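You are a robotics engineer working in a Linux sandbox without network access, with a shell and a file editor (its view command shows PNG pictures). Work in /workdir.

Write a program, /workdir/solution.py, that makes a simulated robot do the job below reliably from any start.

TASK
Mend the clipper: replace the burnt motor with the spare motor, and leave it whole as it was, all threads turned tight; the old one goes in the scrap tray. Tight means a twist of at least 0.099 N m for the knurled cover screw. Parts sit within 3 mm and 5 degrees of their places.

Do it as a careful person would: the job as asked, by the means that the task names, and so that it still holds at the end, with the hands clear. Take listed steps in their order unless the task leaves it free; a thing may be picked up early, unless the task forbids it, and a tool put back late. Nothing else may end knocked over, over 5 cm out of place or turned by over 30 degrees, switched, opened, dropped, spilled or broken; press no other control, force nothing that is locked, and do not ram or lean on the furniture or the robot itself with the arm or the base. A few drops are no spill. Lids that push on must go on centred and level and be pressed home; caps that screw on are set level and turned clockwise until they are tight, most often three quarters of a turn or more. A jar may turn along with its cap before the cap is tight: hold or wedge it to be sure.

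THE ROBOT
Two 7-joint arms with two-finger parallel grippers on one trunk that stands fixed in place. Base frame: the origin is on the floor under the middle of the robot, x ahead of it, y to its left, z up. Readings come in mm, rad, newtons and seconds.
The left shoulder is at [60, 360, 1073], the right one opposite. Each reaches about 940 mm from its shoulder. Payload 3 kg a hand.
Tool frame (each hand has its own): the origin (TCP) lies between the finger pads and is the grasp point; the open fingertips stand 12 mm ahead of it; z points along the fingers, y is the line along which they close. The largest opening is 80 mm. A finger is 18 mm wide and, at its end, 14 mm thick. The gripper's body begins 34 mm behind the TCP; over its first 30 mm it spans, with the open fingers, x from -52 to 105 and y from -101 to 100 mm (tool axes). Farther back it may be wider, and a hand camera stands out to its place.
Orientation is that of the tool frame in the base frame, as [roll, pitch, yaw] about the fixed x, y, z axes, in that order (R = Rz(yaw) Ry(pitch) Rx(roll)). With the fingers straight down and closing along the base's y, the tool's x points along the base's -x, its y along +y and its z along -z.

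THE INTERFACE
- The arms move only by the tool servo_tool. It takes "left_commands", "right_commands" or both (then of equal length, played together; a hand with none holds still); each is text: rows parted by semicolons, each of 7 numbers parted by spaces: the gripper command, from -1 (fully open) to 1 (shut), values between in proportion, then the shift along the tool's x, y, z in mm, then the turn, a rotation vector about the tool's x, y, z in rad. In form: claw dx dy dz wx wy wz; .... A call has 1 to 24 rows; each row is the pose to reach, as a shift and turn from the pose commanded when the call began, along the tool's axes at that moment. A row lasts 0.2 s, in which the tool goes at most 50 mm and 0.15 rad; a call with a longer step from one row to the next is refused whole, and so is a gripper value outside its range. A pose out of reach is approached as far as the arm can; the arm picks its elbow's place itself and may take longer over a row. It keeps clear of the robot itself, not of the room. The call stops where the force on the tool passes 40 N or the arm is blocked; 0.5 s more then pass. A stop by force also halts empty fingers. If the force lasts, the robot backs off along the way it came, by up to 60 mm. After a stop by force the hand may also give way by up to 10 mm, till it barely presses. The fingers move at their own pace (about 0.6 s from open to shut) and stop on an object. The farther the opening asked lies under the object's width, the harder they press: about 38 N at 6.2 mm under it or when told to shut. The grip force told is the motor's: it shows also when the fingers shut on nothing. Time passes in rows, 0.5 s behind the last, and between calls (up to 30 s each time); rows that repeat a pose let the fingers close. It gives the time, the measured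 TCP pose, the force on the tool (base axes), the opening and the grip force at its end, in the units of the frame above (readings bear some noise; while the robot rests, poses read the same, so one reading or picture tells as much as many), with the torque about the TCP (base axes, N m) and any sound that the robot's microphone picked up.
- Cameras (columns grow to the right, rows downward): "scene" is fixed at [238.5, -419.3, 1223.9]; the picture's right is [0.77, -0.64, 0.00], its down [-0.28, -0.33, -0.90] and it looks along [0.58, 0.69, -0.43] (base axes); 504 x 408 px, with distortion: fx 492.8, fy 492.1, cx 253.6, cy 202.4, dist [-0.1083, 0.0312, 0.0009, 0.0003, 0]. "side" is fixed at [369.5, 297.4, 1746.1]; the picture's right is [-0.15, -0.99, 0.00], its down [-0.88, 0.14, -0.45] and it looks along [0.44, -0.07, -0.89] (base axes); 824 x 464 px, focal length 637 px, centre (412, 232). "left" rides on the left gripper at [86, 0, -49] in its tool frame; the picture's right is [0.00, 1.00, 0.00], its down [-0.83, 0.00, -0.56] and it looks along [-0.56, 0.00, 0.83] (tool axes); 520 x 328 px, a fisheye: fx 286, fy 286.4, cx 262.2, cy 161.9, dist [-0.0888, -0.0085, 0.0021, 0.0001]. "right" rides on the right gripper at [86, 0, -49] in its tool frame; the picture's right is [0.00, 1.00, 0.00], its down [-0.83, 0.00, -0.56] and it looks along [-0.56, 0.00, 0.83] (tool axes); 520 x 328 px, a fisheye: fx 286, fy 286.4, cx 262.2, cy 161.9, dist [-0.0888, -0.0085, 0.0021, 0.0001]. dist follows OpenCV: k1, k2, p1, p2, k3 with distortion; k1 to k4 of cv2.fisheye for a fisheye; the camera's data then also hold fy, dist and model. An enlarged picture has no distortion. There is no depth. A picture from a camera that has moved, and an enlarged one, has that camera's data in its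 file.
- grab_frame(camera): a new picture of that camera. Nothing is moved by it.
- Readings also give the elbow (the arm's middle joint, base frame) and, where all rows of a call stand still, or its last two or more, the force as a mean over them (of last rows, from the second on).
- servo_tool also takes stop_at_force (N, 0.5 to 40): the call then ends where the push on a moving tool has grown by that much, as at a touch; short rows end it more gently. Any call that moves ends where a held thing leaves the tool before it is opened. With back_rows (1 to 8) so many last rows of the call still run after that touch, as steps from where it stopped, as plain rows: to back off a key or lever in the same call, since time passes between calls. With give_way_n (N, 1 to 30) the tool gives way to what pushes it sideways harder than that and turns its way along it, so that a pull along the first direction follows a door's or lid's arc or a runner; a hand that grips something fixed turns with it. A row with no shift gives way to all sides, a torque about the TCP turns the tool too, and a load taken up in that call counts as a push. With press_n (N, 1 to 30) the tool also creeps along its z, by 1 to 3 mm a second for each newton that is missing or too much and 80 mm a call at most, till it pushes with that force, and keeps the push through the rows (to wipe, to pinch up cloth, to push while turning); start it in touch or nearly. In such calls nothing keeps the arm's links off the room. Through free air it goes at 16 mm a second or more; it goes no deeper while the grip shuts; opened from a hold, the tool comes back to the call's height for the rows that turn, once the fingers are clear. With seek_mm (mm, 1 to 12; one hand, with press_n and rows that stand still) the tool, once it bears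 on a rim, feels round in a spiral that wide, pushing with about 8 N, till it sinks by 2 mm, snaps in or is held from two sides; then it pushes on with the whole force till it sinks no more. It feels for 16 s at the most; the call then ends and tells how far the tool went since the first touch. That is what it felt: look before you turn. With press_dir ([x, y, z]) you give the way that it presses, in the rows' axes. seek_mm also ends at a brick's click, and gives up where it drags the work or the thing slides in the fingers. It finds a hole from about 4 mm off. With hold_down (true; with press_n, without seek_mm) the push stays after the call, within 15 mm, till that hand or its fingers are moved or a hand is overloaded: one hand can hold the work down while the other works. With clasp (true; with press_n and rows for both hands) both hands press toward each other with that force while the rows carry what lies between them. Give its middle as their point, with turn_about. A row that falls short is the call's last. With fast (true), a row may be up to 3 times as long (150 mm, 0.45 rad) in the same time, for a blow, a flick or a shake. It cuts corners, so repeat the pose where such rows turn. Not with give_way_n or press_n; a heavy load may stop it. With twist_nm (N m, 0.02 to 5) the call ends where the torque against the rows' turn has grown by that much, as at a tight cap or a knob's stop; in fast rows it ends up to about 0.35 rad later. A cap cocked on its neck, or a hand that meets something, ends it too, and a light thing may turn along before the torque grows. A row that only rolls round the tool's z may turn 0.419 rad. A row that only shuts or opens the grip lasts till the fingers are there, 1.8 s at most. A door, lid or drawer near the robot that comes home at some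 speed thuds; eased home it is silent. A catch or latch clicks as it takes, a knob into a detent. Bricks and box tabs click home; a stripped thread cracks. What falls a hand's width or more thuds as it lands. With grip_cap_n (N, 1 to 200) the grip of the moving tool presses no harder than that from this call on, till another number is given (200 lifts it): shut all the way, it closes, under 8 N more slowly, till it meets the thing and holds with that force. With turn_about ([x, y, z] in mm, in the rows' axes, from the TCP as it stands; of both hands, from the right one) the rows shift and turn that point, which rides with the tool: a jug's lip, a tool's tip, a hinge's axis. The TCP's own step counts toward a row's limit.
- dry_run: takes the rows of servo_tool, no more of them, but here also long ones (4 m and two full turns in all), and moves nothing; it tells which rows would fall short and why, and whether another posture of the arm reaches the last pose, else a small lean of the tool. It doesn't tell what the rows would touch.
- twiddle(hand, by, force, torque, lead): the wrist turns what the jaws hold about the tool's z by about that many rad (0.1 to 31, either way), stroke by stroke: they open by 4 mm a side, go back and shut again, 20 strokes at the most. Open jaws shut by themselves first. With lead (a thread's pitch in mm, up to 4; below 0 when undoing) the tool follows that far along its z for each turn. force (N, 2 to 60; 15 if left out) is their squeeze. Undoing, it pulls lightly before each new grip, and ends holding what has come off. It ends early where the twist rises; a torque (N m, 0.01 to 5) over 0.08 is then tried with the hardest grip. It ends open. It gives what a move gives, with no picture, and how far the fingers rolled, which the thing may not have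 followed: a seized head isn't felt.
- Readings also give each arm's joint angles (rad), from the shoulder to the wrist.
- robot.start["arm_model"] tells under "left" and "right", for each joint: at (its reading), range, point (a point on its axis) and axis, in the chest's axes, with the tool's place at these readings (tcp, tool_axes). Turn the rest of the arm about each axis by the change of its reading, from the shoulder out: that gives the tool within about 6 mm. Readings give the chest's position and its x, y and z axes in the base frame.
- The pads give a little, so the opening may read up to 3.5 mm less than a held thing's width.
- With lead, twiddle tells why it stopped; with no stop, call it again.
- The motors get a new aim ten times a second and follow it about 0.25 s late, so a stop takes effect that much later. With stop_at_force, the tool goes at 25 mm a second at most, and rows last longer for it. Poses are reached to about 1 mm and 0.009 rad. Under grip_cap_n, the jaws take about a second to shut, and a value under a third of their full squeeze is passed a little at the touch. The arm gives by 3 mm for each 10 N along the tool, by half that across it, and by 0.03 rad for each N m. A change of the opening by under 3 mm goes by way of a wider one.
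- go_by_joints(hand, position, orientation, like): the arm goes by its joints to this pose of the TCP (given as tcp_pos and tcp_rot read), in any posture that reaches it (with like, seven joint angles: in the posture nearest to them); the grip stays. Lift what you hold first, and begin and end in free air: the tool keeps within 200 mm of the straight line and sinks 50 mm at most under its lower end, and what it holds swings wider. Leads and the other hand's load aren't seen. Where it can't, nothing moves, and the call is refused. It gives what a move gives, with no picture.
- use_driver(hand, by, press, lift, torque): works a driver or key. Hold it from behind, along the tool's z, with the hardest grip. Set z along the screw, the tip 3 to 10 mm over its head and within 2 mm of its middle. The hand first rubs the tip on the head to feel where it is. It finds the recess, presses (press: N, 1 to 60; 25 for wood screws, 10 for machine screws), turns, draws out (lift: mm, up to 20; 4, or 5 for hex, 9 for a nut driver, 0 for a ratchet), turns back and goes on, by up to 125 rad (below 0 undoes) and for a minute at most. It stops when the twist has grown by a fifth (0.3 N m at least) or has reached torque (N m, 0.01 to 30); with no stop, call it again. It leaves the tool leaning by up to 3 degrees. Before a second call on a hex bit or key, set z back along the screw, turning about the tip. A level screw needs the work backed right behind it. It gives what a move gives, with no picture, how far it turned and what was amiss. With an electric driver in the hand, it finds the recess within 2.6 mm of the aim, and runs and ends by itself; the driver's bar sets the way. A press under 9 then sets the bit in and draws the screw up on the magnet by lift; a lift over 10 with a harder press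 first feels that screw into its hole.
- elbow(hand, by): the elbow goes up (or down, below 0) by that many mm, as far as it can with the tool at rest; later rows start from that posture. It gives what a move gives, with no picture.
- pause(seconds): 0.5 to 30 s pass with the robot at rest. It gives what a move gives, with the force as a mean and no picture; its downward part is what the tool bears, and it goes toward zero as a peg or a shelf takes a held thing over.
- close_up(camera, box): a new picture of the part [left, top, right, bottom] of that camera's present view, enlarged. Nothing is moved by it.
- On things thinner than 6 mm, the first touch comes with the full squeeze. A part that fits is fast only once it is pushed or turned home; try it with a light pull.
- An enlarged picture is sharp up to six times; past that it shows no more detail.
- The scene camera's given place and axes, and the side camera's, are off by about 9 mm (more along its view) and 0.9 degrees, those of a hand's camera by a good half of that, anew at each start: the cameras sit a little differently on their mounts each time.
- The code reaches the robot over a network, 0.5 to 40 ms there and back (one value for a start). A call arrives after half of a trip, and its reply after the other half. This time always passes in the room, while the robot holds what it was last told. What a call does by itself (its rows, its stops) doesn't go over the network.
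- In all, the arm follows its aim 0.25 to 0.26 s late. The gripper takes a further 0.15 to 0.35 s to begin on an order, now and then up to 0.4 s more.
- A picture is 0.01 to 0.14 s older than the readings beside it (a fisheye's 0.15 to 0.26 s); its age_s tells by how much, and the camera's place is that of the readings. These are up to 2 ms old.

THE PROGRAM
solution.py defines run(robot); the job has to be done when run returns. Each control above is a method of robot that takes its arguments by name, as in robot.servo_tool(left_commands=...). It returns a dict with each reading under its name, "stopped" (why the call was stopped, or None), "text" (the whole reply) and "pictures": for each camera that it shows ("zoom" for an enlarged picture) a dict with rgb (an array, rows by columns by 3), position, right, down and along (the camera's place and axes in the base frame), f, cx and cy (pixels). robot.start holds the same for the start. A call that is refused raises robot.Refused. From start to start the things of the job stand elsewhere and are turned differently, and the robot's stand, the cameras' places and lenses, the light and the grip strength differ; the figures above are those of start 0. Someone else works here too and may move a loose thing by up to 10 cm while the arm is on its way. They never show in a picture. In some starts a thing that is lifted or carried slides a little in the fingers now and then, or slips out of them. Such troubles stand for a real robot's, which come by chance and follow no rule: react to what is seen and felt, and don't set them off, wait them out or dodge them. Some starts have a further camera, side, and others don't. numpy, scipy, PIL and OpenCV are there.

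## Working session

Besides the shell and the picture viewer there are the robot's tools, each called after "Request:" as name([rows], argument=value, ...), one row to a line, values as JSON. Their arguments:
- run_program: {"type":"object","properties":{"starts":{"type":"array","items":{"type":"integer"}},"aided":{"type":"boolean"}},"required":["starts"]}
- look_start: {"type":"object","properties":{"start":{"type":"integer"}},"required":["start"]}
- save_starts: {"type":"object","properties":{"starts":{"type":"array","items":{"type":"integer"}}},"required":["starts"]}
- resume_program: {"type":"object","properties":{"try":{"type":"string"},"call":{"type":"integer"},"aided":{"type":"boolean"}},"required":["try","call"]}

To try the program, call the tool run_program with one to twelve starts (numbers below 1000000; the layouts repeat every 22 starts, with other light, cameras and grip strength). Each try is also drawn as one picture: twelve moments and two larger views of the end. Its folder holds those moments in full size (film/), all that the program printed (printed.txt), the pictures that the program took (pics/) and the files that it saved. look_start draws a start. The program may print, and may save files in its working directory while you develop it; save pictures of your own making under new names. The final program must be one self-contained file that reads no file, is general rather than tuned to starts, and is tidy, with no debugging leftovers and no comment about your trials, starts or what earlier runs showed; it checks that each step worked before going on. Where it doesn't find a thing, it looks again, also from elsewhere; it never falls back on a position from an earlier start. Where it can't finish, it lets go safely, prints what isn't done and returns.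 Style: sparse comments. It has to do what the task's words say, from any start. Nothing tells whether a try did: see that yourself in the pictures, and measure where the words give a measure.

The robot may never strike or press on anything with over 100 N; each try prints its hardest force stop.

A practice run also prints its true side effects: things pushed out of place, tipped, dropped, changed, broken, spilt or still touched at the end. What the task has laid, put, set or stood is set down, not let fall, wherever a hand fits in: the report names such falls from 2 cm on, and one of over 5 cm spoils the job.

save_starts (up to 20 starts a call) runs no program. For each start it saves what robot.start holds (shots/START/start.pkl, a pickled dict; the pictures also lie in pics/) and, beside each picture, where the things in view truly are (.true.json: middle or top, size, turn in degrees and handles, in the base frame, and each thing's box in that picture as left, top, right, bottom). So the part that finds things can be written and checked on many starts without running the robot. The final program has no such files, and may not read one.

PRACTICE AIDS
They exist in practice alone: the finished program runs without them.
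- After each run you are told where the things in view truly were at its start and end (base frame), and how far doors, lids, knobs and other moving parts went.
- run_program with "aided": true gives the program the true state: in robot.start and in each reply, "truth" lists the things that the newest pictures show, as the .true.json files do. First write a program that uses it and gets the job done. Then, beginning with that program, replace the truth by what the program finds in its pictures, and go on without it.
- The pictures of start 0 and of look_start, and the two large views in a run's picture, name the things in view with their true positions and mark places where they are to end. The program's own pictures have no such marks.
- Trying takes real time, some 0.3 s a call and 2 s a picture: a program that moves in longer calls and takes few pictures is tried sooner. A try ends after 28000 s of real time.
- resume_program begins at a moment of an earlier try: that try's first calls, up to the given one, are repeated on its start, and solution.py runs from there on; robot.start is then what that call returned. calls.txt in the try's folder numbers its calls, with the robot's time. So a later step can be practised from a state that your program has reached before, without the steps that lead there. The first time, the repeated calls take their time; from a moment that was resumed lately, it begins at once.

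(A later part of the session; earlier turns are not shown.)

Request:
run_program(starts=[20,21,42,43,198,199,200,201,202,203,205,206], aided=false)

```text
start 20: the program ran to its end; ended at 877 s after 515 calls; force stops 1, the hardest at 41 N; side effects: none; picture: runs/047_start20/film.png
truly, at the start (base frame, mm): spare motor middle [732.0, -46.0, 752.0], turned 158.0 degrees; clipper cover middle [790.0, 170.0, 778.0], turned -90.0 degrees; knurled cover screw middle [790.0, 184.0, 790.0], turned -90.0 degrees; scrap tray top [814.0, -146.0, 746.0], turned -175.0 degrees; scrap tray middle [814.0, -146.0, 753.0], turned -175.0 degrees
truly, at the end (base frame, mm): spare motor middle [791.0, 144.0, 764.0], turned -89.0 degrees; drive yoke middle [791.0, 121.0, 766.0], turned -90.0 degrees; clipper cover middle [790.0, 168.0, 778.0], turned -90.0 degrees; motor clamp middle [790.0, 153.0, 770.0], turned -90.0 degrees; knurled cover screw middle [790.0, 182.0, 790.0], turned -24.0 degrees; burnt motor middle [814.0, -147.0, 756.0], turned -40.0 degrees; scrap tray top [814.0, -146.0, 746.0], turned -175.0 degrees
find the parts: the left arm was stopped on its way: stopped in row 20 (left hand): the force on the tool passed its limit at 41 N (the readings are from after the stop); the commanded pose is now the measured one
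spare motor: it was not where it had been
The clipper is mended.

start 21: the program ran to its end; ended at 736 s after 426 calls; force stops 0; side effects: none; picture: runs/047_start21/film.png
truly, at the start (base frame, mm): spare motor middle [733.0, 146.0, 752.0], turned -128.0 degrees; clipper cover middle [840.0, 220.0, 778.0], turned -90.0 degrees; knurled cover screw middle [840.0, 234.0, 790.0], turned -90.0 degrees; scrap tray top [800.0, -125.0, 746.0], turned -90.0 degrees; scrap tray middle [800.0, -125.0, 753.0], turned -90.0 degrees
truly, at the end (base frame, mm): spare motor middle [841.0, 195.0, 764.0], turned -89.0 degrees; clipper cover middle [840.0, 219.0, 778.0], turned -90.0 degrees; knurled cover screw middle [840.0, 233.0, 790.0], turned -9.0 degrees; burnt motor middle [800.0, -124.0, 756.0], turned -89.0 degrees; scrap tray top [800.0, -125.0, 746.0], turned -90.0 degrees
The clipper is mended.

start 42: the program ran to its end; ended at 806 s after 498 calls; force stops 0; side effects: none; picture: runs/047_start42/film.png
truly, at the start (base frame, mm): spare motor middle [732.0, -46.0, 752.0], turned 158.0 degrees; clipper cover middle [790.0, 170.0, 778.0], turned -90.0 degrees; knurled cover screw middle [790.0, 184.0, 790.0], turned -90.0 degrees; scrap tray top [814.0, -146.0, 746.0], turned -175.0 degrees; scrap tray middle [814.0, -146.0, 753.0], turned -175.0 degrees
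truly, at the end (base frame, mm): spare motor middle [791.0, 146.0, 764.0], turned -90.0 degrees; clipper cover middle [790.0, 170.0, 778.0], turned -90.0 degrees; knurled cover screw middle [790.0, 184.0, 790.0], turned -18.0 degrees; burnt motor middle [816.0, -145.0, 756.0], turned -39.0 degrees; scrap tray top [815.0, -146.0, 746.0], turned -175.0 degrees
The clipper is mended.

start 43: the program ran to its end; ended at 731 s after 421 calls; force stops 0; side effects: none; picture: runs/047_start43/film.png
truly, at the start (base frame, mm): spare motor middle [733.0, 146.0, 752.0], turned -128.0 degrees; clipper cover middle [840.0, 220.0, 778.0], turned -90.0 degrees; knurled cover screw middle [840.0, 234.0, 790.0], turned -90.0 degrees; scrap tray top [800.0, -125.0, 746.0], turned -90.0 degrees; scrap tray middle [800.0, -125.0, 753.0], turned -90.0 degrees
truly, at the end (base frame, mm): spare motor middle [840.0, 194.0, 764.0], turned -89.0 degrees; clipper cover middle [840.0, 218.0, 778.0], turned -90.0 degrees; knurled cover screw middle [840.0, 233.0, 790.0], turned -24.0 degrees; burnt motor middle [800.0, -124.0, 756.0], turned -90.0 degrees; scrap tray top [800.0, -125.0, 746.0], turned -90.0 degrees
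The clipper is mended.

start 198: the program ran to its end; ended at 820 s after 509 calls; force stops 0; side effects: none; picture: runs/047_start198/film.png
truly, at the start (base frame, mm): spare motor middle [762.0, -89.0, 752.0], turned 56.0 degrees; clipper cover middle [790.0, 220.0, 778.0], turned -90.0 degrees; knurled cover screw middle [790.0, 234.0, 790.0], turned -90.0 degrees; scrap tray top [876.0, 8.0, 746.0], turned 38.0 degrees; hair clipper body middle [790.0, 205.0, 768.0], turned -90.0 degrees
truly, at the end (base frame, mm): spare motor middle [789.0, 195.0, 764.0], turned -90.0 degrees; clipper cover middle [790.0, 219.0, 778.0], turned -90.0 degrees; knurled cover screw middle [790.0, 233.0, 790.0], turned -41.0 degrees; burnt motor middle [876.0, 8.0, 756.0], turned -37.0 degrees; scrap tray top [876.0, 8.0, 746.0], turned 37.0 degrees
The clipper is mended.

start 199: the program ran to its end; ended at 759 s after 470 calls; force stops 0; side effects: none; picture: runs/047_start199/film.png
truly, at the start (base frame, mm): spare motor middle [702.0, -48.0, 752.0], turned -44.0 degrees; clipper cover middle [790.0, 170.0, 778.0], turned -90.0 degrees; knurled cover screw middle [790.0, 184.0, 790.0], turned -90.0 degrees; scrap tray top [750.0, -175.0, 746.0], turned -90.0 degrees; scrap tray middle [750.0, -175.0, 753.0], turned -90.0 degrees; hair clipper body middle [790.0, 155.0, 768.0], turned -90.0 degrees; leaflet middle [919.0, 495.0, 875.0], turned -84.0 degrees
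truly, at the end (base frame, mm): spare motor middle [791.0, 145.0, 764.0], turned -90.0 degrees; clipper cover middle [790.0, 169.0, 778.0], turned -90.0 degrees; knurled cover screw middle [790.0, 183.0, 790.0], turned -11.0 degrees; burnt motor middle [748.0, -177.0, 756.0], turned -106.0 degrees; scrap tray top [750.0, -175.0, 746.0], turned -90.0 degrees
The clipper is mended.

start 200: the program ran to its end; ended at 765 s after 496 calls; force stops 0; side effects: none; picture: runs/047_start200/film.png
truly, at the start (base frame, mm): spare motor middle [754.0, -106.0, 752.0], turned 39.0 degrees; clipper cover middle [690.0, 120.0, 778.0], turned -90.0 degrees; knurled cover screw middle [690.0, 134.0, 790.0], turned -90.0 degrees; scrap tray top [637.0, -168.0, 746.0], turned 33.0 degrees; hair clipper body middle [690.0, 105.0, 768.0], turned -90.0 degrees; leaflet middle [821.0, 452.0, 875.0], turned -91.0 degrees; scrap tray middle [637.0, -168.0, 753.0], turned 33.0 degrees; insulating tape middle [870.0, -420.0, 749.0], turned -90.0 degrees
truly, at the end (base frame, mm): spare motor middle [690.0, 96.0, 764.0], turned -89.0 degrees; clipper cover middle [690.0, 120.0, 778.0], turned -90.0 degrees; knurled cover screw middle [690.0, 134.0, 790.0], turned -8.0 degrees; burnt motor middle [637.0, -169.0, 756.0], turned -87.0 degrees; scrap tray top [637.0, -168.0, 746.0], turned 33.0 degrees; leaflet middle [821.0, 452.0, 875.0], turned -91.0 degrees; scrap tray middle [637.0, -168.0, 753.0], turned 33.0 degrees
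The clipper is mended.

start 201: the program ran to its end; ended at 852 s after 501 calls; force stops 0; side effects: none; picture: runs/047_start201/film.png
truly, at the start (base frame, mm): spare motor middle [770.0, -101.0, 752.0], turned 162.0 degrees; clipper cover middle [740.0, 70.0, 778.0], turned -90.0 degrees; knurled cover screw middle [740.0, 84.0, 790.0], turned -90.0 degrees; scrap tray top [787.0, -212.0, 746.0], turned -173.0 degrees; hair clipper body middle [740.0, 55.0, 768.0], turned -90.0 degrees; leaflet middle [884.0, 420.0, 875.0], turned -88.0 degrees; scrap tray middle [787.0, -212.0, 753.0], turned -173.0 degrees
truly, at the end (base frame, mm): spare motor middle [741.0, 44.0, 764.0], turned -89.0 degrees; drive yoke middle [741.0, 20.0, 766.0], turned -89.0 degrees; clipper cover middle [740.0, 68.0, 778.0], turned -90.0 degrees; motor clamp middle [740.0, 53.0, 770.0], turned -89.0 degrees; knurled cover screw middle [740.0, 82.0, 790.0], turned -13.0 degrees; burnt motor middle [786.0, -213.0, 756.0], turned -128.0 degrees; scrap tray top [787.0, -212.0, 746.0], turned -173.0 degrees
spare motor: it slipped from the fingers
The clipper is mended.

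start 202: the program ran to its end; ended at 755 s after 459 calls; force stops 0; side effects: none; picture: runs/047_start202/film.png
truly, at the start (base frame, mm): spare motor middle [782.0, 45.0, 752.0], turned 5.0 degrees; clipper cover middle [690.0, 120.0, 778.0], turned -90.0 degrees; knurled cover screw middle [690.0, 134.0, 790.0], turned -90.0 degrees; scrap tray top [644.0, -102.0, 746.0], turned -26.0 degrees; scrap tray middle [644.0, -102.0, 753.0], turned -26.0 degrees; leaflet middle [839.0, 402.0, 875.0], turned -89.0 degrees; hair clipper body middle [690.0, 105.0, 768.0], turned -90.0 degrees
truly, at the end (base frame, mm): spare motor middle [690.0, 95.0, 764.0], turned -89.0 degrees; clipper cover middle [690.0, 119.0, 778.0], turned -90.0 degrees; knurled cover screw middle [690.0, 133.0, 790.0], turned 55.0 degrees; burnt motor middle [644.0, -103.0, 756.0], turned -86.0 degrees; scrap tray top [644.0, -102.0, 746.0], turned -26.0 degrees; leaflet middle [839.0, 402.0, 875.0], turned -89.0 degrees
The clipper is mended.

start 203: the program ran to its end; ended at 951 s after 575 calls; force stops 0; side effects: none; picture: runs/047_start203/film.png
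truly, at the start (base frame, mm): spare motor middle [805.0, 10.0, 752.0], turned 121.0 degrees; clipper cover middle [690.0, 120.0, 778.0], turned -90.0 degrees; knurled cover screw middle [690.0, 134.0, 790.0], turned -90.0 degrees; scrap tray top [602.0, -99.0, 746.0], turned -173.0 degrees; scrap tray middle [602.0, -99.0, 753.0], turned -173.0 degrees; hair clipper body middle [690.0, 105.0, 768.0], turned -90.0 degrees; insulating tape middle [870.0, -420.0, 749.0], turned -90.0 degrees
truly, at the end (base frame, mm): spare motor middle [691.0, 95.0, 764.0], turned -89.0 degrees; clipper cover middle [690.0, 119.0, 778.0], turned -89.0 degrees; knurled cover screw middle [690.0, 133.0, 790.0], turned -125.0 degrees; burnt motor middle [602.0, -99.0, 756.0], turned -83.0 degrees; scrap tray top [602.0, -99.0, 746.0], turned -173.0 degrees
spare motor: it slipped from the fingers
screw: it slipped from the fingers
screw: the fingers did not close on it as they should
screw: the fingers did not close on it as they should
screw: the fingers did not close on it as they should
screw: it is not seen upright in its place
The clipper is mended.

start 205: the program ran to its end; ended at 815 s after 508 calls; force stops 0; side effects: none; picture: runs/047_start205/film.png
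truly, at the start (base frame, mm): spare motor middle [671.0, 52.0, 752.0], turned 66.0 degrees; clipper cover middle [790.0, 120.0, 778.0], turned -90.0 degrees; knurled cover screw middle [790.0, 134.0, 790.0], turned -90.0 degrees; scrap tray top [750.0, -225.0, 746.0], turned -90.0 degrees; scrap tray middle [750.0, -225.0, 753.0], turned -90.0 degrees; hair clipper body middle [790.0, 105.0, 768.0], turned -90.0 degrees; leaflet middle [908.0, 471.0, 875.0], turned -82.0 degrees
truly, at the end (base frame, mm): spare motor middle [790.0, 96.0, 764.0], turned -89.0 degrees; clipper cover middle [790.0, 120.0, 778.0], turned -90.0 degrees; knurled cover screw middle [790.0, 134.0, 790.0], turned -20.0 degrees; burnt motor middle [750.0, -226.0, 756.0], turned -134.0 degrees; scrap tray top [750.0, -225.0, 746.0], turned -90.0 degrees
The clipper is mended.

start 206: the program ran to its end; ended at 1760 s after 720 calls; force stops 0; side effects: none; picture: runs/047_start206/film.png
truly, at the start (base frame, mm): spare motor middle [847.0, -69.0, 752.0], turned -131.0 degrees; clipper cover middle [790.0, 120.0, 778.0], turned -90.0 degrees; knurled cover screw middle [790.0, 134.0, 790.0], turned -90.0 degrees; scrap tray top [707.0, -67.0, 746.0], turned -85.0 degrees; scrap tray middle [707.0, -67.0, 753.0], turned -85.0 degrees; hair clipper body middle [790.0, 105.0, 768.0], turned -90.0 degrees; leaflet middle [940.0, 344.0, 875.0], turned -91.0 degrees
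truly, at the end (base frame, mm): spare motor middle [790.0, 95.0, 764.0], turned -90.0 degrees; drive yoke middle [790.0, 71.0, 766.0], turned -90.0 degrees; clipper cover middle [685.0, 386.0, 756.0], turned -109.0 degrees; motor clamp middle [790.0, 104.0, 770.0], turned -90.0 degrees; knurled cover screw middle [800.0, 280.0, 758.0], turned 80.0 degrees; burnt motor middle [708.0, -68.0, 756.0], turned -115.0 degrees; scrap tray top [707.0, -67.0, 746.0], turned -85.0 degrees
cover: it slipped from the fingers
cover: it was not where it had been
put on the cover: the cover was not found
Not done: put on the cover; set the screw in and tighten it; see that the burnt motor is in the scrap tray
```

View /workdir/runs/047_start206/film.png

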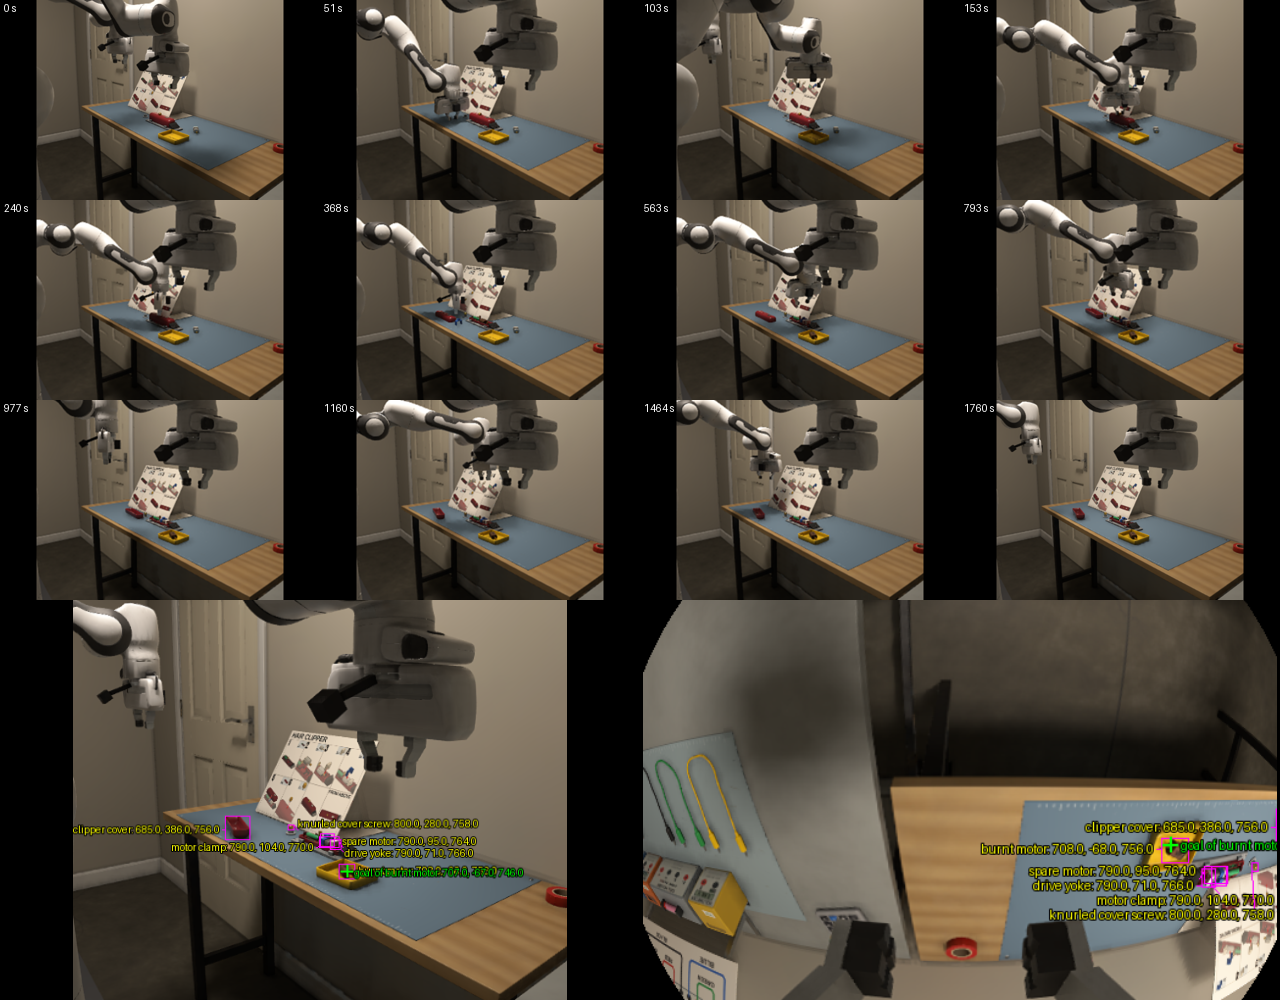

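View /workdir/runs/047_start20/film.png

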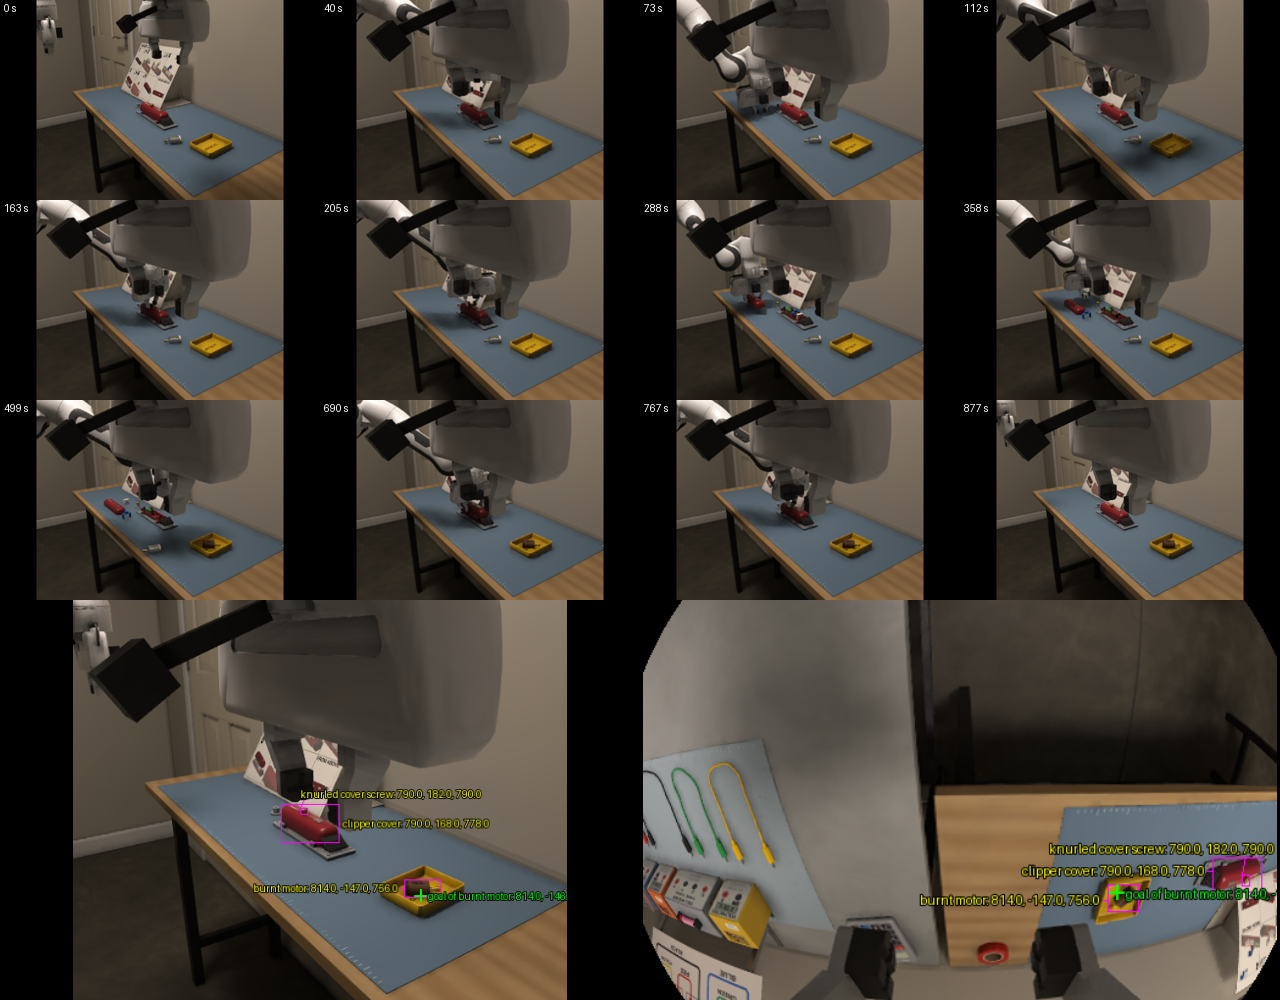

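```bash
cd /workdir && sed -n 420,760p solution.py
```

```text
              *[Grip(rot(Z * yaw * DEG) @ Y, (0, 0, 15.8), 16, play=10, face=(0, 0, 4.5)) for yaw in range(0, 180, 15)],
              Grip(Z, (0, 0, 10.7), 20, play=10, cost=10, face=(1.4, 1.4, 0))],
             [(0, 90, 0), (180, 0, 0)], turn=0)
COVER = Part('cover', cover_solids(),
             [*[Grip(Y, (x, 0, 17), 46, cost=abs(x) / 4) for x in (0, 20, 40)],
              Grip(Y, (0, 0, 8), 46, roll=15, face=(12, 0, 8)), Grip(Z, (0, 0, 14), 28, roll=15, face=(12, 12, 0))],
             [(90, 0, 0), (-90, 0, 0)])
CLAMP = Part('clamp', [block((-6.6, 6.6), (-17.3, 17.3), (20.8, 23.5), BLUE),
                       block((-6.6, 6.6), (-5.9, 5.9), (23.5, 31.7), BLUE),
                       *[block((-6.6, 6.6), (s * 14.4, s * 17.3), (0, 20.8), BLUE) for s in (1, -1)]],
             [Grip(Y, (0, 0, 24.5), 35), *[Grip(Y, (x, 0, 24.5), 35, cost=12) for x in (-5, 5)],
              Grip(X, (0, 0, 31), 13.2, cost=20),
              Grip(Y, (0, 0, 13), 35, play=10, face=(6, 0, 10)), Grip(X, (0, 0, 25), 13.2, play=10, face=(0, 9, 5)),
              Grip(Y, (0, 0, 27.7), 11.8, play=8, cost=10, face=(6, 0, 4))], BOX_RESTS, turn=np.pi)
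YOKE = Part('yoke', [block((-6, 6), (-13, 13), (15, 24), CREAM),
                     *[block((-6, 6), (s * 4.5, s * 13), (0, 15), CREAM) for s in (1, -1)]],
            [Grip(Y, (0, 0, 22.5), 26), Grip(Y, (0, 0, 13), 26, play=10, face=(6, 0, 11)),
             Grip(X, (0, 0, 14), 12, play=10, face=(0, 12, 10)), Grip(Z, (0, 0, 12), 24, play=10, face=(6, 8, 0))],
            BOX_RESTS, turn=np.pi)
BURNT = Part('burnt motor', motor(BROWN, None), MOTOR_GRIPS, MOTOR_RESTS)
SPARE = Part('spare motor', motor(STEEL, STEEL), MOTOR_GRIPS, MOTOR_RESTS)
STAND = Part('screw stand', [Solid(turned([(14, 0), (14, 4)]), STEEL), Solid(turned([(8, 4), (8, 16)]), STEEL),
                             ring(3.9, 16.05)], turn=0)
TRAY = Part('scrap tray', [Solid(rounded(55, 45, 8, [(2, 0), (0, 22)]), YELLOW, step=3)], turn=np.pi)
TRAY.boxes = [(np.array(a), np.array(b)) for a, b in (
    ((-55, -45, 0), (55, 45, 4)), ((-55, -45, 0), (-49, 45, 22)), ((49, -45, 0), (55, 45, 22)),
    ((-55, -45, 0), (55, -39, 22)), ((-55, 39, 0), (55, 45, 22)))]

# The clipper's origin is on the mat, under the middle of the motor's can.
SEATS = {BURNT: (0, 0, 12), SPARE: (0, 0, 12), CLAMP: (0, 0, 12), YOKE: (33, 0, 12),
         COVER: (-15, 0, 21), SCREW: (-29, 0, 38)}
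INNER = SPARE, YOKE, CLAMP
JIG = block((-114.3, 111.7), (-33.2, 33.2), (0, 6.5), step=4)
CLOSED = [screw_head(SEATS[SCREW]), *cover_solids(SEATS[COVER])]
BODY = Part('clipper', [Solid(turned([(4.95, 33.5), (4.95, 43.3)]) - X * 29, BRASS, step=1), ring(3.2, 43.35, -29),
                        Solid(rounded(85.2, 22.7, 11, [(4, 9), (0, 16), (0, 20.7)]) - X * 15, weight=0.6, step=3)])
BODY.boxes = [(np.array(a), np.array(b)) for a, b in (
    ((-115, -33, 0), (112, 33, 6.5)), ((-81, -30, 0), (-64, 30, 15)), ((42, -30, 0), (60, 30, 15)),
    ((-109, -10, 0), (-101, 10, 15)), ((-101, -23, 0), (102, 23, 20.5)), ((-101, -20, 0), (-38, 20, 28)),
    ((48, -23, 0), (102, 23, 27)), ((-34, -5, 0), (-24, 5, 44)))]
PITCH, THREAD = 0.7, 4.3
CARD_LEAN, CARD_HEIGHT = 27 * DEG, 300


# Arms

SHOULDER = {'left': np.array([60., 360., 1073.]), 'right': np.array([60., -360., 1073.])}
WRIST_MIDDLE = {'left': -0.785, 'right': 0.785}
CAMERA = frame((86, 0, -49), np.array([[0, 1, 0], [-0.8272, 0, -0.5619], [-0.5619, 0, 0.8272]]).T)


def tool(p, yaw, pitch=0.0):
    """Fingers down, the camera behind the heading yaw. A pitch over 0 raises the camera."""
    return frame(p, rot(Z * yaw) @ DOWN @ rot(Y * pitch))


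def aimed_at(p, yaw, pitch, distance):
    T = tool((0, 0, 0), yaw, pitch)
    return shifted(T, p - moved(T @ CAMERA, Z * distance))


def finger_solids(opening):
    return [Solid(np.vstack([grid((-10, 10), s * (opening / 2 + np.array([-0.5, 16])), (13, -10)),
                             grid((-12, 12), s * (opening / 2 + np.array([2, 32])), (-45,))]), weight=0)
            for s in (1, -1)]


def finger_points(opening):
    return np.vstack([grid((-9, 0, 9), s * (opening / 2 + np.array(y)), z)
                      for s in (1, -1) for y, z in (((0, 7, 14), (12, 0, -12)), ((10, 26), (-22,)))])


HAND_POINTS = np.vstack([
    grid((-21, 0, 21), np.arange(-100, 101, 10), (-34,)),
    grid((-24, 24), np.arange(-100, 101, 20), (-70, -105)),
    grid((-52, -40, -28), (-20, 0, 20), (-46, -85)),
    grid((-60, 60), (-90, 0, 90), (-125, -200)),
    [(x, y, z) for x, z in ((76, -58), (97, -45), (110, -65), (90, -86)) for y in (-13, 0, 13)]])


class Arm:
    def __init__(self, robot, side):
        self.robot, self.side = robot, side
        self.reply, self.lens = robot.start, robot.start['pictures'][side]
        self.aim, self.opening = self.pose, 80.0
        self.part = self.grasp = self.grip = None
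        self.camera, self.mount, self.mat_hue = inv(self.pose) @ camera_pose(self.lens), np.zeros(6), np.zeros(2)

    def read(self, name):
        return self.reply[f'{self.side}_{name}']

    @property
    def pose(self):
        return frame(self.read('tcp_pos'), Rotation.from_euler('xyz', self.read('tcp_rot')).as_matrix())

    @property
    def width(self):
        return self.read('gripper_width')

    def points(self):
        """The hand and what it holds, in the tool's frame."""
        held = [moved(inv(self.grasp), self.part.skin)] if self.part else []
        return np.vstack([HAND_POINTS, finger_points(self.width), *held])

    def split(self, T):
        """The tool's lean from the vertical, its yaw as the wrist can take it, and the wrist's share of that."""
        axis = np.cross(-Z, T[:3, 2])
        lean = axis * np.arctan2(norm(axis), -T[2, 2]) / max(norm(axis), 1e-9)
        out = T[:3, 3] - 207 * T[:3, 2] - SHOULDER[self.side]
        middle = np.arctan2(out[1], out[0]) + WRIST_MIDDLE[self.side]
        share = wrap(heading(rot(-lean) @ T[:3, :3] @ DOWN) - middle)
        return lean, middle + share, share

    def wrist(self, T):
        """The wrist's place from the shoulder."""
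        out = T[:3, 3] - 207 * T[:3, 2] - SHOULDER[self.side]
        across = out - T[:3, 2] * (out @ T[:3, 2])
        return out - 88 * across / norm(across)

    def spare_reach(self, T):
        return 714 - norm(self.wrist(T))

    def bend(self, T):
        """How far the hand bends down from the forearm, with the elbow up."""
        out = self.wrist(T)
        span = norm(out)
        forearm = np.arcsin(out[2] / span) - np.arccos((span ** 2 + 47600) / (786 * span)) - 0.21
        return forearm - np.arctan2(T[2, 2], T[:2, 2] @ out[:2] / norm(out[:2]))

    def reaches(self, T):
        return self.spare_reach(T) > 0 and abs(self.split(T)[2]) < 2.7 and self.bend(T) > -0.65

    def line(self, A, B, step, turn=0.14):
        (lean0, yaw0, _), (lean1, yaw1, _) = self.split(A), self.split(B)
        n = int(max(gap(A, B)[0] / step, (abs(yaw1 - yaw0) + norm(lean1 - lean0)) / turn)) + 1
        return [frame(A[:3, 3] + t * (B - A)[:3, 3],
                      rot(lean0 + t * (lean1 - lean0)) @ rot(Z * (yaw0 + t * (yaw1 - yaw0))) @ DOWN)
                for t in np.arange(1, n + 1) / n]

    def path(self, poses, step):
        return [T for A, B in zip(poses, poses[1:]) for T in self.line(A, B, step)]

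    def play(self, rows, **options):
        """Plays (opening, pose) rows in one call and tells why it stopped, if it did."""
        text = []
        for opening, T in rows:
            D = inv(self.aim) @ T
            text.append(' '.join(f'{v:.4f}' for v in (1 - opening / 40, *D[:3, 3], *rotvec(D))))
        self.reply = self.robot.servo_tool(**{f'{self.side}_commands': '; '.join(text)}, **options)
        self.opening, self.aim = rows[-1]
        off, turn = gap(self.aim, self.pose)
        if self.reply['stopped'] or off > 12 or turn > 0.12:
            self.aim = self.pose
        return self.reply['stopped']

    def follow(self, poses, step=45.0, **options):
        while poses:
            rows = self.path([self.aim, *poses], step)
            why = self.play([(self.opening, T) for T in rows[:20]], **options)
            if why:
                return why
            poses = rows[20:]

    def go(self, T, step=30.0, **options):
        return self.follow([T, T], step, **options)

    def lower(self, T, force=3.0, step=2.0):
        """Goes toward T until something is touched."""
        return self.follow([T], step, stop_at_force=force)

    def seek(self):
        """Feels round for the hole under what is held, and sinks into it."""
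        self.play([(self.opening, self.aim)] * 2, press_n=6, seek_mm=4, press_dir=[float(v) for v in -self.aim[2, :3]])
        self.aim = self.pose

    def rise(self, height, step=15.0):
        return self.follow([shifted(self.aim, Z * height)], step)

    def settle(self, T, within=0.6):
        """Corrects the command until the measured pose is T."""
        for _ in range(6):
            now = self.pose
            d, w = (T - now)[:3, 3], rotvec(T[:3, :3] @ now[:3, :3].T)
            if norm(d * [1, 1, 0.5]) < within and norm(w) < 0.018 * within:
                break
            gain = 1 if norm(d) > 1.5 else 0.7
            if self.follow([frame(self.aim[:3, 3] + gain * d, rot(gain * w) @ self.aim[:3, :3])], 10):
                break
        self.aim = self.pose

    @property
    def wound_up(self):
        """Whether the upper arm or the forearm has rolled over, as it may after a strong lean."""
        return np.abs(self.read('joint angles')[2:5:2]).max() > 1.8

    def unwind(self, T):
        """Goes to T in the posture that the arm began with."""
        with contextlib.suppress(self.robot.Refused):
            self.reply = self.robot.go_by_joints(
                hand=self.side, position=T[:3, 3].tolist(), like=list(self.robot.start[f'{self.side}_joint angles']),
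                orientation=Rotation.from_matrix(T[:3, :3]).as_euler('xyz').tolist())
        self.aim = self.pose

    def jaws(self, opening):
        self.play([(opening, self.aim)] * 2)

    def rest(self, seconds=0.5):
        self.reply = self.robot.pause(seconds=seconds)

    def load(self):
        self.rest(1.0)
        return -self.read('mean force')[2]

    def photo(self, p=None, half=None):
        """The whole picture, or an enlarged one of half mm around the point p."""
        self.rest()
        pose = self.pose
        eye = pose @ self.camera @ correction(*self.mount)
        if p is None:
            pic = dict(self.robot.grab_frame(camera=self.side)['pictures'][self.side])
        else:
            size = np.array(self.lens['rgb'].shape[1::-1])
            h = min(half * self.lens['f'] / norm(p - eye[:3, 3]), size.min() / 2 - 1)
            centre = np.clip(project(self.lens, eye, p), h, size - h)
            reply = self.robot.close_up(camera=self.side, box=[float(v) for v in (*(centre - h), *(centre + h))])
            pic = dict(reply['pictures']['zoom'])
        # The camera's place is reckoned from the tool's reading, so that both share their errors.
        pic['position'] = (pose @ self.camera)[:3, 3]
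        held = [(self.part.solids, pose @ inv(self.grasp))] if self.part else []
        return View(pic, self.mount, self.mat_hue, [(finger_solids(self.width), pose), *held])


# What is known of the bench

CELL, VOXEL = 2.5, 3.0
FAINT, LIKELY, SURE = 0.38, 0.5, 0.68  # scores of a model in pictures
XS, YS = np.arange(350, 1100, CELL), np.arange(-620, 780, CELL)
PLAN = grid(XS, YS, [0]).reshape(len(XS), len(YS), 3)


def from_above(view, image, z):
    """An image of this view, laid onto the plan at the height z."""
    return sample(image, view.project(PLAN + Z * z))


def patches(mask, least):
    n, labels, stats, _ = cv2.connectedComponentsWithStats(mask.astype(np.uint8))
    order = np.argsort(-stats[:, cv2.CC_STAT_AREA])
    return [labels == i for i in order if i and stats[i, cv2.CC_STAT_AREA] * CELL ** 2 > least]


def cells(pts):
    i = np.round((pts[..., :2] - PLAN[0, 0, :2]) / CELL).astype(int)
    return tuple(np.moveaxis(np.clip(i, 0, np.array(PLAN.shape[:2]) - 1), -1, 0))


def learn_mat_hue(view):
    hue = view.hue[view.log.mean(2) > np.percentile(view.log, 25)]
    blueness = hue[:, 1] - hue[:, 0]
    view.mat_hue[:] = np.median(hue[blueness > np.percentile(blueness, 80)], axis=0)


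def spot_clipper(view):
    """The best (score, pose) of the closed clipper among the red patches, at any likely bench height."""
    level, found = 780, [(0.0, None)]
    for patch in patches(from_above(view, view.likeness(RED), level) > 0.4, 3000)[:6]:
        pts = PLAN[patch] + Z * level
        along = np.linalg.svd(pts - pts.mean(0), full_matrices=False)[2][0]
        ray, yaw = pts.mean(0) - view.eye, np.arctan2(along[1], along[0])
        poses = [flat(*(view.eye + ray * (z + 35 - view.eye[2]) / ray[2] - Z * 35), yaw + back + turn) @ frame(X * 15)
                 for z in range(620, 870, 15) for back in (0, np.pi) for turn in (-0.06, 0, 0.06)]
        found += search([view], [*CLOSED, JIG], poses, 12, 3)[:1]
    return max(found, key=rank)


def calibrate(views, T, play):
    """Fits the camera's mount to its views of the closed clipper, whose x, y, z and yaw have that much play.
    Returns (score, pose)."""
    mount, marks = views[0].mount, np.array([(-29, 0, 59), (36.7, 0, 50), (15, 0, 50)])
    spread = np.array([4, 4, 4, 0.7, 0.7, 0.7, *play])
    sights = []
    for view in views:
        _, B = match([view], [*CLOSED, JIG], [T], 14, 1.25, keep=1)
        sights.append(view.project(moved(B, marks)))

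    def pose(x):
        mount[:] = x[:6]
        return nudged(T, [*x[6:9], 0, 0, x[9]])

    def misfit(x):
        pts = moved(pose(x), marks)
        return np.concatenate([(v.project(pts) - uv).ravel() / v.scale(pts[0]) / 0.5
                               for v, uv in zip(views, sights)] + [x / spread])

    first = least_squares(misfit, np.r_[mount, np.zeros(4)], loss='soft_l1', f_scale=2).x

    def items(x):
        B = pose(first + x)
        return [(v, CLOSED[::2], B, [(CLOSED[1:2], B)]) for v in views]

    x, score = fit(items, spread, (1, 0.6, 0.4, 0.25, 0.25))
    return score, pose(first + x)


def lattice(lo, hi):
    return np.stack(np.meshgrid(*map(np.arange, lo, hi, [VOXEL] * 3), indexing='ij'), -1)


def coloured(views, colour, space):
    """How well all views show a colour at each point of a lattice."""
    like = [0.1 + sample(view.likeness(colour), view.project(space.reshape(len(space), -1, 3))) for view in views]
    return (np.prod(like, 0) ** (1 / len(views))).reshape(space.shape[:3])


def tumbled(views, part, p, others):
    """The best (score, pose) of a part that may lie at any angle near p. Colours narrow the choice, edges settle it."""
    space, turn = lattice(p - 24 - part.size / 2, p + 24 + part.size / 2), 20 * DEG
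    strides = np.array(space.strides[:3]) // space.strides[2]
    pieces = [(s.inner - part.middle, coloured(views, s.colour, space)) for s in part.solids if s.colour]
    core = uniform_filter(pieces[0][1], 5) * (abs(space - p) < 24).all(3)
    spots, rough = np.argsort(-core, axis=None)[:2000], []
    for lean in np.arange(0, 3.2 if part.size < 50 else 1.5, turn):
        for yaw, spin in grid(np.linspace(0, 2 * np.pi, int(17 * np.sin(lean)) + 1, endpoint=False),
                              np.arange(0, max(part.turn, 0.1), turn)):
            R = rot(Z * yaw) @ rot(Y * lean) @ rot(Z * spin)
            steps = [(np.round(pts @ R.T / VOXEL).astype(int) @ strides, like) for pts, like in pieces]
            score = np.prod([like.take(spots[:, None] + step, mode='clip').mean(1) for step, like in steps], 0)
            rough.append((score.max(), frame(space.reshape(-1, 3)[spots[score.argmax()]], R) @ frame(-part.middle)))
    rough.sort(key=rank, reverse=True)
    best = search(views, part.solids, [T for _, T in rough[:250]], 6, 3, others, (X, Y, Z))[:15]
    poses = [nudged(T, [0, 0, 0, *w], part.middle) for _, T in best for w in grid(*[(-6, 0, 6)] * 3)]
    return match(views, part.solids, poses, 2, 2, others, (X, Y, Z), (X, Y, Z), 8, part.middle)


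def label_up(views, T):
    """A motor's pose, turned over if need be: its two flats look alike but for the label on the top."""
    votes = 0
    for view, (sign, pose) in itertools.product(views, ((1, T), (-1, T @ OVERTURNED))):
        patch = moved(pose, LABEL)
        ray = view.eye - patch.mean((0, 1))
        facing = max(pose[:3, 2] @ ray / norm(ray) - 0.3, 0)
```

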